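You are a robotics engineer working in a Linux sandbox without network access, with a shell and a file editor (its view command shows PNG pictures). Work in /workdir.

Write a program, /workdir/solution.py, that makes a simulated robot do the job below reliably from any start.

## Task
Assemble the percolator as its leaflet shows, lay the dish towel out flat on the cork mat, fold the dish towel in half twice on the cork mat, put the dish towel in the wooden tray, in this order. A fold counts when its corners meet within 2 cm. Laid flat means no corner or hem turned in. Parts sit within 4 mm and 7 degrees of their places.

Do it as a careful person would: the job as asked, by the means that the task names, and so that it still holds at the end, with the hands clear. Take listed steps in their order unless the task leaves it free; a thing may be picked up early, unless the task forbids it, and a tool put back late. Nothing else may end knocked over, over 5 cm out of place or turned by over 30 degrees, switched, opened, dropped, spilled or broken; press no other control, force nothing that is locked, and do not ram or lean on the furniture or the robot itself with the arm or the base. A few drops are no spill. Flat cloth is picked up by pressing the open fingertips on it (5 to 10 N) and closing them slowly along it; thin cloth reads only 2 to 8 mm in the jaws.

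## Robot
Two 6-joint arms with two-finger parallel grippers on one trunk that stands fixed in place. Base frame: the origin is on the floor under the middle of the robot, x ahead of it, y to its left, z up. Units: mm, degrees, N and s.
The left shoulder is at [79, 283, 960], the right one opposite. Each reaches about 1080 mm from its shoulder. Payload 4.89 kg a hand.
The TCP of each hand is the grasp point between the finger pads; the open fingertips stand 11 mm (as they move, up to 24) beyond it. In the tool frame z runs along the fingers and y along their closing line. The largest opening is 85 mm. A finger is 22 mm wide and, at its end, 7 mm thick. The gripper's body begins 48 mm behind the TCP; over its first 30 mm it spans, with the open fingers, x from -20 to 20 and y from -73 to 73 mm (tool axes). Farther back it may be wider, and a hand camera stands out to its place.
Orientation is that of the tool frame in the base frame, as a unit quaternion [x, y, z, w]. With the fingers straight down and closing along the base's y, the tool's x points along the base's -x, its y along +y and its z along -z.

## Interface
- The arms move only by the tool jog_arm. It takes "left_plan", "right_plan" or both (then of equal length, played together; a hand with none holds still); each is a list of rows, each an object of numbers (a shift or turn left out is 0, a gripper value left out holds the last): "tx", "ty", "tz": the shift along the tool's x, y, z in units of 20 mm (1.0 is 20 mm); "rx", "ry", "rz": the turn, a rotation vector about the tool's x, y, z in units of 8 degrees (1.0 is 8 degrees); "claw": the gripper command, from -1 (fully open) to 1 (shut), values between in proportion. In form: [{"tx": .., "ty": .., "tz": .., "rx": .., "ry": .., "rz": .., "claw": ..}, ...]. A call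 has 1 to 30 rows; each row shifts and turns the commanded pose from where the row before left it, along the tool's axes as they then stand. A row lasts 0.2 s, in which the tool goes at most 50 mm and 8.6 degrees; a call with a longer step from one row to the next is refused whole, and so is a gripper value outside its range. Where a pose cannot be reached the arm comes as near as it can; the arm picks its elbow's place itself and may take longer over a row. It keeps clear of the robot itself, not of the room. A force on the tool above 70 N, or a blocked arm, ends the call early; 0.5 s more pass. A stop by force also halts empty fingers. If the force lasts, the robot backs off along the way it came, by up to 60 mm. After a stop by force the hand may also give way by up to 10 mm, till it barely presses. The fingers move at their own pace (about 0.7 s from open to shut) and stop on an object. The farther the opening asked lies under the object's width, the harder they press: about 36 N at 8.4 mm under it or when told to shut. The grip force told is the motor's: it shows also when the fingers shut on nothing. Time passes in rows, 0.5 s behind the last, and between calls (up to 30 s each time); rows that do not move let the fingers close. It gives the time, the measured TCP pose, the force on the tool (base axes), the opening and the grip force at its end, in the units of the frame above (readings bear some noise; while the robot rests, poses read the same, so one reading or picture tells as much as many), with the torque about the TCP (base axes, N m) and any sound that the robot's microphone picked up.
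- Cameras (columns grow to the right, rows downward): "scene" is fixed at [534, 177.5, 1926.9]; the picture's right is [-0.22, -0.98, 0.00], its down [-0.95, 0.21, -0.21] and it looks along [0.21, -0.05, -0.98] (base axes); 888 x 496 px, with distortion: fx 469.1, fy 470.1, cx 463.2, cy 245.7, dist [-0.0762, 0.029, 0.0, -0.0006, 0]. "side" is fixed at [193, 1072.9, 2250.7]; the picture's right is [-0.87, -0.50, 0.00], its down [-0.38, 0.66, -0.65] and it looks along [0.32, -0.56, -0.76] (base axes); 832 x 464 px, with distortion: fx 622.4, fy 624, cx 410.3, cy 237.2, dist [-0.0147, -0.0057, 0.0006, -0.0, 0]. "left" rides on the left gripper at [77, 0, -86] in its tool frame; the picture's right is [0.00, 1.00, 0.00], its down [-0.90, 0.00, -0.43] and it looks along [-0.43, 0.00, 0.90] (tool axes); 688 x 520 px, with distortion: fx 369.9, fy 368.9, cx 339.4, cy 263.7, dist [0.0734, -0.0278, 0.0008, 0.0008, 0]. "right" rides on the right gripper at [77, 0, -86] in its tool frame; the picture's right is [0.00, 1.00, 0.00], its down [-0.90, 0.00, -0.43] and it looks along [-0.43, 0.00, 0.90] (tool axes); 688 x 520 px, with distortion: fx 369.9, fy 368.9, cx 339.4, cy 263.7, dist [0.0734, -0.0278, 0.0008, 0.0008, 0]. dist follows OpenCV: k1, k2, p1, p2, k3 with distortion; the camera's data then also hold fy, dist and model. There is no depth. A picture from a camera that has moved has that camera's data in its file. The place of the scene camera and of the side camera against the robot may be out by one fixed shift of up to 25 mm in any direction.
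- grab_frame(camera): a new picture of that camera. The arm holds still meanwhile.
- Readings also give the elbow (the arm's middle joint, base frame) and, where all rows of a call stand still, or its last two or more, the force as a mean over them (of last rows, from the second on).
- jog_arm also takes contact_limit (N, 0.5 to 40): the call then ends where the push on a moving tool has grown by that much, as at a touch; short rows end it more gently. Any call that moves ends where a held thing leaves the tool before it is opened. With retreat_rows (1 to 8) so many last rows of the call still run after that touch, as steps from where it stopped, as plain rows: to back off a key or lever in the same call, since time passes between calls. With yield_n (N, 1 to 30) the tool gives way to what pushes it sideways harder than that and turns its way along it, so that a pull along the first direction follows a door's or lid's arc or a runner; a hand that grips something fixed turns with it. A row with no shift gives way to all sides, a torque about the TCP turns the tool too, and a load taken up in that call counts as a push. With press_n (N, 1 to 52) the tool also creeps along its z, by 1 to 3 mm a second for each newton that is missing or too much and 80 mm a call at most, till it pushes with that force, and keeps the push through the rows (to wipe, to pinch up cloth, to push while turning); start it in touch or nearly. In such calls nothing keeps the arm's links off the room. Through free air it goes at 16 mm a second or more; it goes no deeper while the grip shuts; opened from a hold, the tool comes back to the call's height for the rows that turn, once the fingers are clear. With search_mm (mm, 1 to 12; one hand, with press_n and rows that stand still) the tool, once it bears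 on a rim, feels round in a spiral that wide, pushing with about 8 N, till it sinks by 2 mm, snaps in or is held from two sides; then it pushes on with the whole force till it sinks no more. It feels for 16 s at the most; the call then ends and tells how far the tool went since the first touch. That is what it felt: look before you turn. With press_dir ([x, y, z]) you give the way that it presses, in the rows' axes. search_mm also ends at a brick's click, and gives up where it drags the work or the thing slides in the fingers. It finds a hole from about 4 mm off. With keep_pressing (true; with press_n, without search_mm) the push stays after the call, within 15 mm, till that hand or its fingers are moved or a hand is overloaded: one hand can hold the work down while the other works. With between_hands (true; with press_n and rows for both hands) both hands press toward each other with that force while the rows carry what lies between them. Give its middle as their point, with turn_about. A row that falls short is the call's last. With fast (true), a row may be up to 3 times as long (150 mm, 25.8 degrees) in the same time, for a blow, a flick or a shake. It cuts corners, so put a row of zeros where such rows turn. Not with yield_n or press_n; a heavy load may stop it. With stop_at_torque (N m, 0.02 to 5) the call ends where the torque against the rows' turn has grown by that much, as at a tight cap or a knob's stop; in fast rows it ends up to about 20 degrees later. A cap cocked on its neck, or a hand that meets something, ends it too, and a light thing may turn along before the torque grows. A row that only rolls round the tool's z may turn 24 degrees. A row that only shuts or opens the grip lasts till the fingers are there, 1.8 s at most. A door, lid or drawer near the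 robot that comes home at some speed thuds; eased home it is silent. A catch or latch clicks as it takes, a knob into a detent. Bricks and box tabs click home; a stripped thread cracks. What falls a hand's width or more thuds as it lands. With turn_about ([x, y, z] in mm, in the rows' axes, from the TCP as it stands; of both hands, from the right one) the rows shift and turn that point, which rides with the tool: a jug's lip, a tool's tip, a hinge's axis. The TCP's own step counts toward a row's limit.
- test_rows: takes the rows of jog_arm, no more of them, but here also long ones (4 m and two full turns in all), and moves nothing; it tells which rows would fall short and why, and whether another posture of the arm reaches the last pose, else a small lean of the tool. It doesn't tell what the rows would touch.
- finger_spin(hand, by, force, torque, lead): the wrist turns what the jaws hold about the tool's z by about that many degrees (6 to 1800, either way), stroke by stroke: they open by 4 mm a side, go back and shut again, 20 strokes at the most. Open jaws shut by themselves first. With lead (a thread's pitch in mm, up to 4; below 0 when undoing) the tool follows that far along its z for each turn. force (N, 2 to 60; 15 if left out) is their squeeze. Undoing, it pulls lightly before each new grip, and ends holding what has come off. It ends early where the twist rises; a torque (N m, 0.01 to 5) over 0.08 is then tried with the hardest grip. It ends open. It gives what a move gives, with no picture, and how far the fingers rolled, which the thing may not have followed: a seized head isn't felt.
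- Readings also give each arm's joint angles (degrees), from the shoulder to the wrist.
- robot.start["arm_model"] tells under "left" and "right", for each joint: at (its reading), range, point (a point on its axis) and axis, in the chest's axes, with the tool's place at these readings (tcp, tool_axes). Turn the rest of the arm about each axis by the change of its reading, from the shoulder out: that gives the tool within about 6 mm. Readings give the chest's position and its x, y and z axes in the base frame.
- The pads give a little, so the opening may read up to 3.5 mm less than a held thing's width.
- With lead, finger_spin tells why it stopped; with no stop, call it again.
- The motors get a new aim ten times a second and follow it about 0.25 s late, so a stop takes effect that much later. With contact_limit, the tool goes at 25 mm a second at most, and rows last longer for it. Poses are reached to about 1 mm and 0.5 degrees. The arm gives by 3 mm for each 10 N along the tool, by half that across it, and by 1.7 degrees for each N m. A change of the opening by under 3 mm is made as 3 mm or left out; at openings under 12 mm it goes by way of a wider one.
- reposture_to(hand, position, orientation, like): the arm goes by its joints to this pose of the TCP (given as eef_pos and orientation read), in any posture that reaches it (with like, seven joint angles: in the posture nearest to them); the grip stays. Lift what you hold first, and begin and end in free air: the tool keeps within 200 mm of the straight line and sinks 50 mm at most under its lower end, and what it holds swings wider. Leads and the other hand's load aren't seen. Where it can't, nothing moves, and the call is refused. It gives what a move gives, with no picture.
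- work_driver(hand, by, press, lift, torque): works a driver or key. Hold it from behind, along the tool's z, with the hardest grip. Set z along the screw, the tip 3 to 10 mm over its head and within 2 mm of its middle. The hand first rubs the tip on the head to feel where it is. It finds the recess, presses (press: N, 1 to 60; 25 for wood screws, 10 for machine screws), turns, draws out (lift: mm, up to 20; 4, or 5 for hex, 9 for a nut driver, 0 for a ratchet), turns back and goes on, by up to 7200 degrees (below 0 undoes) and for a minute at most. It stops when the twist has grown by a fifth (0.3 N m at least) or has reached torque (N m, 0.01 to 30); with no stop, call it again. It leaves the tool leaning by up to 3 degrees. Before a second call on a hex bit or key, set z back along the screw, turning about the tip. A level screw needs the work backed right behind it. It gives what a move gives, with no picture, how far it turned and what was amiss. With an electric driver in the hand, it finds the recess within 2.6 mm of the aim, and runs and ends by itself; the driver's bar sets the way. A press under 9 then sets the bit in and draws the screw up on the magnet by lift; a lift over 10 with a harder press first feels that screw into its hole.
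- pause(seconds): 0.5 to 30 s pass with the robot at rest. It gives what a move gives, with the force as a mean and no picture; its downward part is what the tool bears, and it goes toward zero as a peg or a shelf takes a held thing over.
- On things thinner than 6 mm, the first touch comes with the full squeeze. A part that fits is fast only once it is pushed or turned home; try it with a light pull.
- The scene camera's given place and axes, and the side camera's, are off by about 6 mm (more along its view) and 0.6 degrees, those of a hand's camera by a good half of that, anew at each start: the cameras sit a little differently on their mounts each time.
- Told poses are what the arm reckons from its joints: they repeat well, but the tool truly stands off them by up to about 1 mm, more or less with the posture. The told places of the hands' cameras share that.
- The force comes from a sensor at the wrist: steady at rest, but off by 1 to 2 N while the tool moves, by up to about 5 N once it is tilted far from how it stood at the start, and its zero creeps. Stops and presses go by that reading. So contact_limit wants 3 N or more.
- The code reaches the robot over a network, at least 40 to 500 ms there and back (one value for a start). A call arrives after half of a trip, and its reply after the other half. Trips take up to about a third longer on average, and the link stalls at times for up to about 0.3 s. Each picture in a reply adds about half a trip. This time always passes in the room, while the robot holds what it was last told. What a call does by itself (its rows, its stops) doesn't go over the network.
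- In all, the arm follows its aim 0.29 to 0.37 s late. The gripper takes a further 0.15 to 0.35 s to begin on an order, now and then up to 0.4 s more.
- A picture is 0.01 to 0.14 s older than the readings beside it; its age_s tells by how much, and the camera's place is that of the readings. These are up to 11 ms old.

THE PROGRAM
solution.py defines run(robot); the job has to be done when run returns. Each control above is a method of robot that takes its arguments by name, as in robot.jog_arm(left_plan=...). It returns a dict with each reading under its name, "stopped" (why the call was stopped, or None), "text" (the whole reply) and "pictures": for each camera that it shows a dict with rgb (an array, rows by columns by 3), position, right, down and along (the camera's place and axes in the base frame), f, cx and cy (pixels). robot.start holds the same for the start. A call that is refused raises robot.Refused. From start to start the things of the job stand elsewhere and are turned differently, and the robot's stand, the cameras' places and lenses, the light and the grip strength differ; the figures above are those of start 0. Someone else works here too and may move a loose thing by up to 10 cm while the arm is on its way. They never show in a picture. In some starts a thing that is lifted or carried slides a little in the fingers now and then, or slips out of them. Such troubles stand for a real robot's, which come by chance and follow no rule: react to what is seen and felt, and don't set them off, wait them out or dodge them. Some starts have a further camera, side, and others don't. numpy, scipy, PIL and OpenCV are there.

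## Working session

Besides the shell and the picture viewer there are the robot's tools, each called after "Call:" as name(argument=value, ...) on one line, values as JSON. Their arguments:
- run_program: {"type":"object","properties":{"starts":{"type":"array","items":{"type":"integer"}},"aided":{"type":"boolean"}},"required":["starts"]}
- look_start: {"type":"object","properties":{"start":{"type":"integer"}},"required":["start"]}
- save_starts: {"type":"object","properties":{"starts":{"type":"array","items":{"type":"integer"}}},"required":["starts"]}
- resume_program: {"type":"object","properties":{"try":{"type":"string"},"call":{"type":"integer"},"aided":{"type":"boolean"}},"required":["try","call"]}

Start 0 reads:
time_s: 0.0
left_eef_pos: [580.4, 356.2, 1070.1]
left_orientation: [0.0, 1.0, 0.0, 0.0]
left_ft_force: [0.0, 0.0, 0.0]
left_moment: [0.0, 0.0, 0.0]
left_width: 85.3
left_grasp_force: 0.1
left_joint angles: [-7.9, 2.9, 0.0, 97.8, 100.7, 90.0, -7.8]
left_elbow: [82.1, 415.8, 1383.9]
right_eef_pos: [548.8, -113.7, 1072.6]
right_orientation: [0.0, 1.0, 0.0, 0.0]
right_ft_force: [0.0, 0.0, 0.0]
right_moment: [0.0, 0.0, 0.0]
right_width: 85.3
right_grasp_force: 0.0
right_joint angles: [18.7, 10.1, 0.0, 89.3, 99.4, 90.0, 18.7]
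right_elbow: [127.9, -390.0, 1377.8]
chest position: [0.1, 0.1, 959.9]
chest axes: [[1.0, -0.0004, 0.0], [0.0004, 1.0, 0.0], [0.0, 0.0, 1.0]]
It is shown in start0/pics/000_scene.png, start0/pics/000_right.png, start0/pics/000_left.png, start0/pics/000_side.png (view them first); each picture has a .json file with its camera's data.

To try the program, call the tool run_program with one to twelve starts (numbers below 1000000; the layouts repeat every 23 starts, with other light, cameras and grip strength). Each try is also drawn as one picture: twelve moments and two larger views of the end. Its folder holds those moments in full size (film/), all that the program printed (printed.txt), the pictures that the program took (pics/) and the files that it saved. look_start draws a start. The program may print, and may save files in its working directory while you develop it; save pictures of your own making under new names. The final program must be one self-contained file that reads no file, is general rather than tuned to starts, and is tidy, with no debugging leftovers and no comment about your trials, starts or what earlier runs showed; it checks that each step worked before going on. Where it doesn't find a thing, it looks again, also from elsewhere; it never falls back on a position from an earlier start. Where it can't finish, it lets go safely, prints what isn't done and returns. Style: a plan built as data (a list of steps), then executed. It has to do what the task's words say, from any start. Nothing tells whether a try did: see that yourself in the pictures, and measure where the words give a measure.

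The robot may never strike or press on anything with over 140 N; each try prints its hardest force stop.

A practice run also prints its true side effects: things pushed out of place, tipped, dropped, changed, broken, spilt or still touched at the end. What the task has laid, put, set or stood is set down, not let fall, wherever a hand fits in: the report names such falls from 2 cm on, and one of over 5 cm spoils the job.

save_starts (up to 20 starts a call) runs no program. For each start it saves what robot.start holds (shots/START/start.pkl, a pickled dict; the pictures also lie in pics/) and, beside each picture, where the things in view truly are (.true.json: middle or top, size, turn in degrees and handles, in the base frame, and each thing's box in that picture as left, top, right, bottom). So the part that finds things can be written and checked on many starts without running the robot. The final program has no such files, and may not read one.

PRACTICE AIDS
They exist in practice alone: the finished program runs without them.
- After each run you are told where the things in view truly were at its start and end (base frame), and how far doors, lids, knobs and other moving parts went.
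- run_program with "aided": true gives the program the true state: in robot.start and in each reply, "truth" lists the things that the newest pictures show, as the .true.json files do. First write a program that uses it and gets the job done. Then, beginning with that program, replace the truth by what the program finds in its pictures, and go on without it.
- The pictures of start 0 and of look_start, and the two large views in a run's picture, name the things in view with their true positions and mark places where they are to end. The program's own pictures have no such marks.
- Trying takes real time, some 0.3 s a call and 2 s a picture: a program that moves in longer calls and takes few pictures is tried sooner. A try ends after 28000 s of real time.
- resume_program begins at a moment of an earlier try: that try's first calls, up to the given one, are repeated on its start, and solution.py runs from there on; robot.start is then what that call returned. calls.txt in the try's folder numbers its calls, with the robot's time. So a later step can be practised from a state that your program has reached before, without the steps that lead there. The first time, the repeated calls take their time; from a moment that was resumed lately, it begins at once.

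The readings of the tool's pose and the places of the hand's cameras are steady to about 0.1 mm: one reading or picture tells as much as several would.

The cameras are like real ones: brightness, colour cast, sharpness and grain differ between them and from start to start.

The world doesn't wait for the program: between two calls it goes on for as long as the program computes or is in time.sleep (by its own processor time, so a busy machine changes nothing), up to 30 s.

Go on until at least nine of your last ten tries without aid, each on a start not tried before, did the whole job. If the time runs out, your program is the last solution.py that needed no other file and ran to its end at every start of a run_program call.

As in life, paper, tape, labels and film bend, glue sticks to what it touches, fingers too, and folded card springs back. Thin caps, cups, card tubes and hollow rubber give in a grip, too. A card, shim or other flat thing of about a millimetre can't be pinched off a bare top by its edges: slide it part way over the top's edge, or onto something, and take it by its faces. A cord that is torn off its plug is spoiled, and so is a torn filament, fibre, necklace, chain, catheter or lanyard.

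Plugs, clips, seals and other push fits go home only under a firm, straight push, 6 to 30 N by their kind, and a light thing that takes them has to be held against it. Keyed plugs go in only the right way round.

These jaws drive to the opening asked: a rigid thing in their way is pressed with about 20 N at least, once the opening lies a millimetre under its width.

```bash
cd /workdir; ls -laR . | head -60; cat start0/pics/*.json; nproc; free -g; python3 -c "import cv2, scipy, numpy; print(cv2.__version__, scipy.__version__, numpy.__version__)"; pip list 2>/dev/null
```

```text
.:
total 16
drwxr-xr-x  4 agent agent 4096 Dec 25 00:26 .
drwxr-xr-x 22 root  root  4096 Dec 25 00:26 ..
drwxr-xr-x  2 agent agent 4096 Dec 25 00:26 pics
drwxr-xr-x  3 agent agent 4096 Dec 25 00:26 start0

./pics:
total 8
drwxr-xr-x 2 agent agent 4096 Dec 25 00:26 .
drwxr-xr-x 4 agent agent 4096 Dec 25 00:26 ..

./start0:
total 12
drwxr-xr-x 3 agent agent 4096 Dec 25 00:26 .
drwxr-xr-x 4 agent agent 4096 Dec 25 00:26 ..
drwxr-xr-x 2 agent agent 4096 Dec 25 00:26 pics

./start0/pics:
total 1960
drwxr-xr-x 2 agent agent   4096 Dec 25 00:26 .
drwxr-xr-x 3 agent agent   4096 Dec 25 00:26 ..
-rw-r--r-- 1 agent agent    270 Jan  1  1970 000_left.json
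-rw-r--r-- 1 agent agent 412647 Jan  1  1970 000_left.png
-rw-r--r-- 1 agent agent    273 Jan  1  1970 000_right.json
-rw-r--r-- 1 agent agent 458841 Jan  1  1970 000_right.png
-rw-r--r-- 1 agent agent    271 Jan  1  1970 000_scene.json
-rw-r--r-- 1 agent agent 589608 Jan  1  1970 000_scene.png
-rw-r--r-- 1 agent agent    273 Jan  1  1970 000_side.json
-rw-r--r-- 1 agent agent 514633 Jan  1  1970 000_side.png
{"position": [503.0, 356.5, 1156.4], "right": [0.0008, 1.0, -0.0003], "down": [0.9024, -0.0007, 0.431], "along": [0.431, -0.0007, -0.9024], "f": 369.9, "cx": 339.4, "cy": 263.7, "fy": 368.9, "dist": [0.0734, -0.0278, 0.0008, 0.0008, 0], "model": "radial", "age_s": 0.04}{"position": [471.2, -113.1, 1158.5], "right": [0.0013, 1.0, 0.0001], "down": [0.9021, -0.0012, 0.4315], "along": [0.4315, -0.0005, -0.9021], "f": 369.9, "cx": 339.4, "cy": 263.7, "fy": 368.9, "dist": [0.0734, -0.0278, 0.0008, 0.0008, 0], "model": "radial", "age_s": 0.014}{"position": [534.0, 177.5, 1926.9], "right": [-0.2192, -0.9757, 0.0], "down": [-0.9538, 0.2142, -0.2108], "along": [0.2057, -0.0462, -0.9775], "f": 469.1, "cx": 463.2, "cy": 245.7, "fy": 470.1, "dist": [-0.0762, 0.029, 0.0, -0.0006, 0], "model": "radial", "age_s": 0.03}{"position": [193.0, 1072.9, 2250.7], "right": [-0.8659, -0.5002, 0.0], "down": [-0.3815, 0.6605, -0.6467], "along": [0.3235, -0.56, -0.7627], "f": 622.4, "cx": 410.3, "cy": 237.2, "fy": 624.0, "dist": [-0.0147, -0.0057, 0.0006, -0.0, 0], "model": "radial", "age_s": 0.026}2
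               total        used        free      shared  buff/cache   available
Mem:               3           0           3           0           0           3
Swap:              0           0           0
4.12.0 1.16.1 2.3.5
```

View /workdir/start0/pics/000_scene.png

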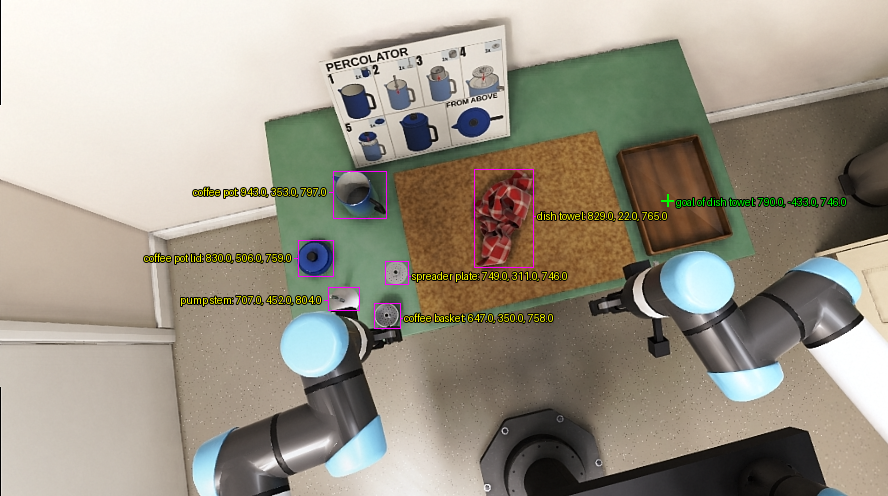

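View /workdir/start0/pics/000_right.png

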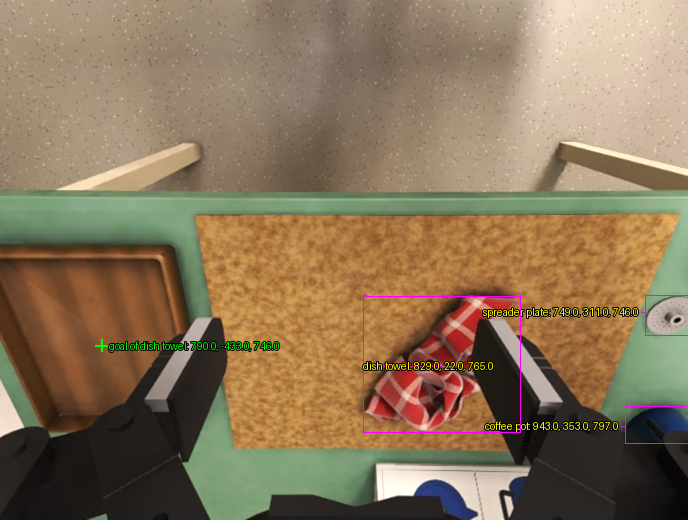

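View /workdir/start0/pics/000_left.png

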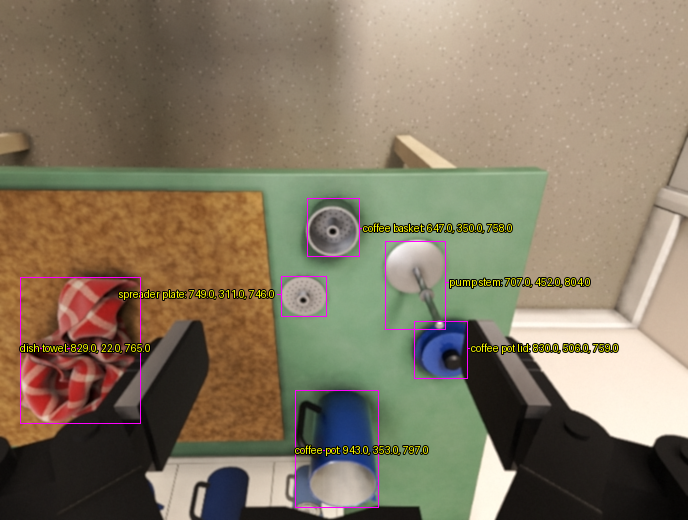

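View /workdir/start0/pics/000_side.png

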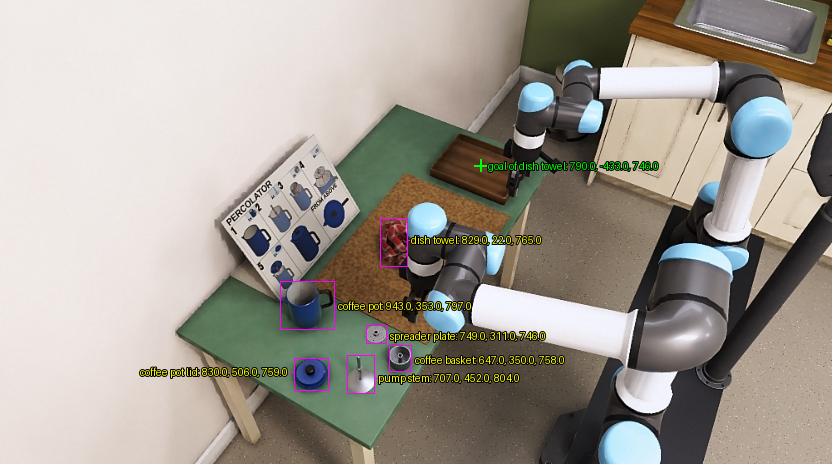

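Call:
save_starts(starts=[0,1,2,3,4,5,6,7,8,9,10,11,12,13,14,15,16,17,18,19])

```text
shots/0: start.pkl, pics/000_scene.true.json, pics/000_right.true.json, pics/000_left.true.json, pics/000_side.true.json
shots/1: start.pkl, pics/000_scene.true.json, pics/000_right.true.json, pics/000_left.true.json, pics/000_side.true.json
shots/2: start.pkl, pics/000_scene.true.json, pics/000_right.true.json, pics/000_left.true.json, pics/000_side.true.json
shots/3: start.pkl, pics/000_scene.true.json, pics/000_right.true.json, pics/000_left.true.json, pics/000_side.true.json
shots/4: start.pkl, pics/000_scene.true.json, pics/000_right.true.json, pics/000_left.true.json, pics/000_side.true.json
shots/5: start.pkl, pics/000_scene.true.json, pics/000_right.true.json, pics/000_left.true.json, pics/000_side.true.json
shots/6: start.pkl, pics/000_scene.true.json, pics/000_right.true.json, pics/000_left.true.json, pics/000_side.true.json
shots/7: start.pkl, pics/000_scene.true.json, pics/000_right.true.json, pics/000_left.true.json, pics/000_side.true.json
shots/8: start.pkl, pics/000_scene.true.json, pics/000_right.true.json, pics/000_left.true.json, pics/000_side.true.json
shots/9: start.pkl, pics/000_scene.true.json, pics/000_right.true.json, pics/000_left.true.json, pics/000_side.true.json
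shots/10: start.pkl, pics/000_scene.true.json, pics/000_right.true.json, pics/000_left.true.json, pics/000_side.true.json
shots/11: start.pkl, pics/000_scene.true.json, pics/000_right.true.json, pics/000_left.true.json, pics/000_side.true.json
shots/12: start.pkl, pics/000_scene.true.json, pics/000_right.true.json, pics/000_left.true.json, pics/000_side.true.json
shots/13: start.pkl, pics/000_scene.true.json, pics/000_right.true.json, pics/000_left.true.json, pics/000_side.true.json
shots/14: start.pkl, pics/000_scene.true.json, pics/000_right.true.json, pics/000_left.true.json, pics/000_side.true.json
shots/15: start.pkl, pics/000_scene.true.json, pics/000_right.true.json, pics/000_left.true.json, pics/000_side.true.json
shots/16: start.pkl, pics/000_scene.true.json, pics/000_right.true.json, pics/000_left.true.json, pics/000_side.true.json
shots/17: start.pkl, pics/000_scene.true.json, pics/000_right.true.json, pics/000_left.true.json, pics/000_side.true.json
shots/18: start.pkl, pics/000_scene.true.json, pics/000_right.true.json, pics/000_left.true.json, pics/000_side.true.json
shots/19: start.pkl, pics/000_scene.true.json, pics/000_right.true.json, pics/000_left.true.json, pics/000_side.true.json
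```

```bash
cd /workdir; ls shots shots/0 shots/0/*; cat shots/0/pics/*scene*.true.json
```

```text
shots/0/start.pkl

shots:
0
1
10
11
12
13
14
15
16
17
18
19
2
3
4
5
6
7
8
9

shots/0:
pics
start.pkl

shots/0/pics:
000_left.json
000_left.png
000_left.true.json
000_right.json
000_right.png
000_right.true.json
000_scene.json
000_scene.png
000_scene.true.json
000_side.json
000_side.png
000_side.true.json
{"time_s": 0.0, "things": [{"name": "coffee pot", "centre": [943.0, 353.0, 797.0], "size": [143.0, 86.0, 115.0], "yaw": -134.0, "tilt": 0, "foot_top_z": [740.0, 855.0], "box": [333, 171, 386, 218]}, {"name": "pump stem", "centre": [707.0, 452.0, 804.0], "size": [74.0, 74.0, 128.0], "yaw": -167.0, "tilt": 0, "foot_top_z": [740.0, 868.0], "box": [328, 287, 359, 310]}, {"name": "coffee basket", "centre": [647.0, 350.0, 758.0], "size": [58.0, 58.0, 36.0], "yaw": 124.0, "tilt": 0, "foot_top_z": [740.0, 776.0], "box": [374, 303, 400, 328]}, {"name": "spreader plate", "centre": [749.0, 311.0, 746.0], "size": [58.0, 58.0, 12.0], "yaw": 102.0, "tilt": 0, "foot_top_z": [740.0, 752.0], "box": [385, 261, 408, 284]}, {"name": "coffee pot lid", "centre": [830.0, 506.0, 759.0], "size": [90.0, 90.0, 39.0], "yaw": 168.0, "tilt": 0, "foot_top_z": [740.0, 779.0], "box": [298, 240, 333, 276]}, {"name": "dish towel", "centre": [829.0, 22.0, 765.0], "corners": [[914.0, -83.0, 745.0], [949.0, -56.0, 747.0], [726.0, 111.0, 750.0], [711.0, 49.0, 758.0]], "top_z": 812.0, "own_corners": [[726.0, 111.0, 750.0], [790.0, 33.0, 745.0], [949.0, -56.0, 747.0], [806.0, -34.0, 760.0]], "lies_open": 0.2, "box": [474, 169, 533, 267]}, {"name": "cork mat", "top": [810.0, -10.0, 744.0], "size": [560.0, 400.0], "yaw": -90.0}, {"name": "wooden tray", "top": [790.0, -433.0, 746.0], "size": [210.0, 270.0], "yaw":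 -90.0}]}
```

Call:
save_starts(starts=[20,21,22,23,24,25,26,27,28,29,30,31,32,33,34,35,36,37,38,39])

```text
shots/20: start.pkl, pics/000_scene.true.json, pics/000_right.true.json, pics/000_left.true.json, pics/000_side.true.json
shots/21: start.pkl, pics/000_scene.true.json, pics/000_right.true.json, pics/000_left.true.json, pics/000_side.true.json
shots/22: start.pkl, pics/000_scene.true.json, pics/000_right.true.json, pics/000_left.true.json, pics/000_side.true.json
shots/23: start.pkl, pics/000_scene.true.json, pics/000_right.true.json, pics/000_left.true.json, pics/000_side.true.json
shots/24: start.pkl, pics/000_scene.true.json, pics/000_right.true.json, pics/000_left.true.json, pics/000_side.true.json
shots/25: start.pkl, pics/000_scene.true.json, pics/000_right.true.json, pics/000_left.true.json, pics/000_side.true.json
shots/26: start.pkl, pics/000_scene.true.json, pics/000_right.true.json, pics/000_left.true.json, pics/000_side.true.json
shots/27: start.pkl, pics/000_scene.true.json, pics/000_right.true.json, pics/000_left.true.json, pics/000_side.true.json
shots/28: start.pkl, pics/000_scene.true.json, pics/000_right.true.json, pics/000_left.true.json, pics/000_side.true.json
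shots/29: start.pkl, pics/000_scene.true.json, pics/000_right.true.json, pics/000_left.true.json, pics/000_side.true.json
shots/30: start.pkl, pics/000_scene.true.json, pics/000_right.true.json, pics/000_left.true.json, pics/000_side.true.json
shots/31: start.pkl, pics/000_scene.true.json, pics/000_right.true.json, pics/000_left.true.json, pics/000_side.true.json
shots/32: start.pkl, pics/000_scene.true.json, pics/000_right.true.json, pics/000_left.true.json, pics/000_side.true.json
shots/33: start.pkl, pics/000_scene.true.json, pics/000_right.true.json, pics/000_left.true.json, pics/000_side.true.json
shots/34: start.pkl, pics/000_scene.true.json, pics/000_right.true.json, pics/000_left.true.json, pics/000_side.true.json
shots/35: start.pkl, pics/000_scene.true.json, pics/000_right.true.json, pics/000_left.true.json, pics/000_side.true.json
shots/36: start.pkl, pics/000_scene.true.json, pics/000_right.true.json, pics/000_left.true.json, pics/000_side.true.json
shots/37: start.pkl, pics/000_scene.true.json, pics/000_right.true.json, pics/000_left.true.json, pics/000_side.true.json
shots/38: start.pkl, pics/000_scene.true.json, pics/000_right.true.json, pics/000_left.true.json, pics/000_side.true.json
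shots/39: start.pkl, pics/000_scene.true.json, pics/000_right.true.json, pics/000_left.true.json, pics/000_side.true.json
```

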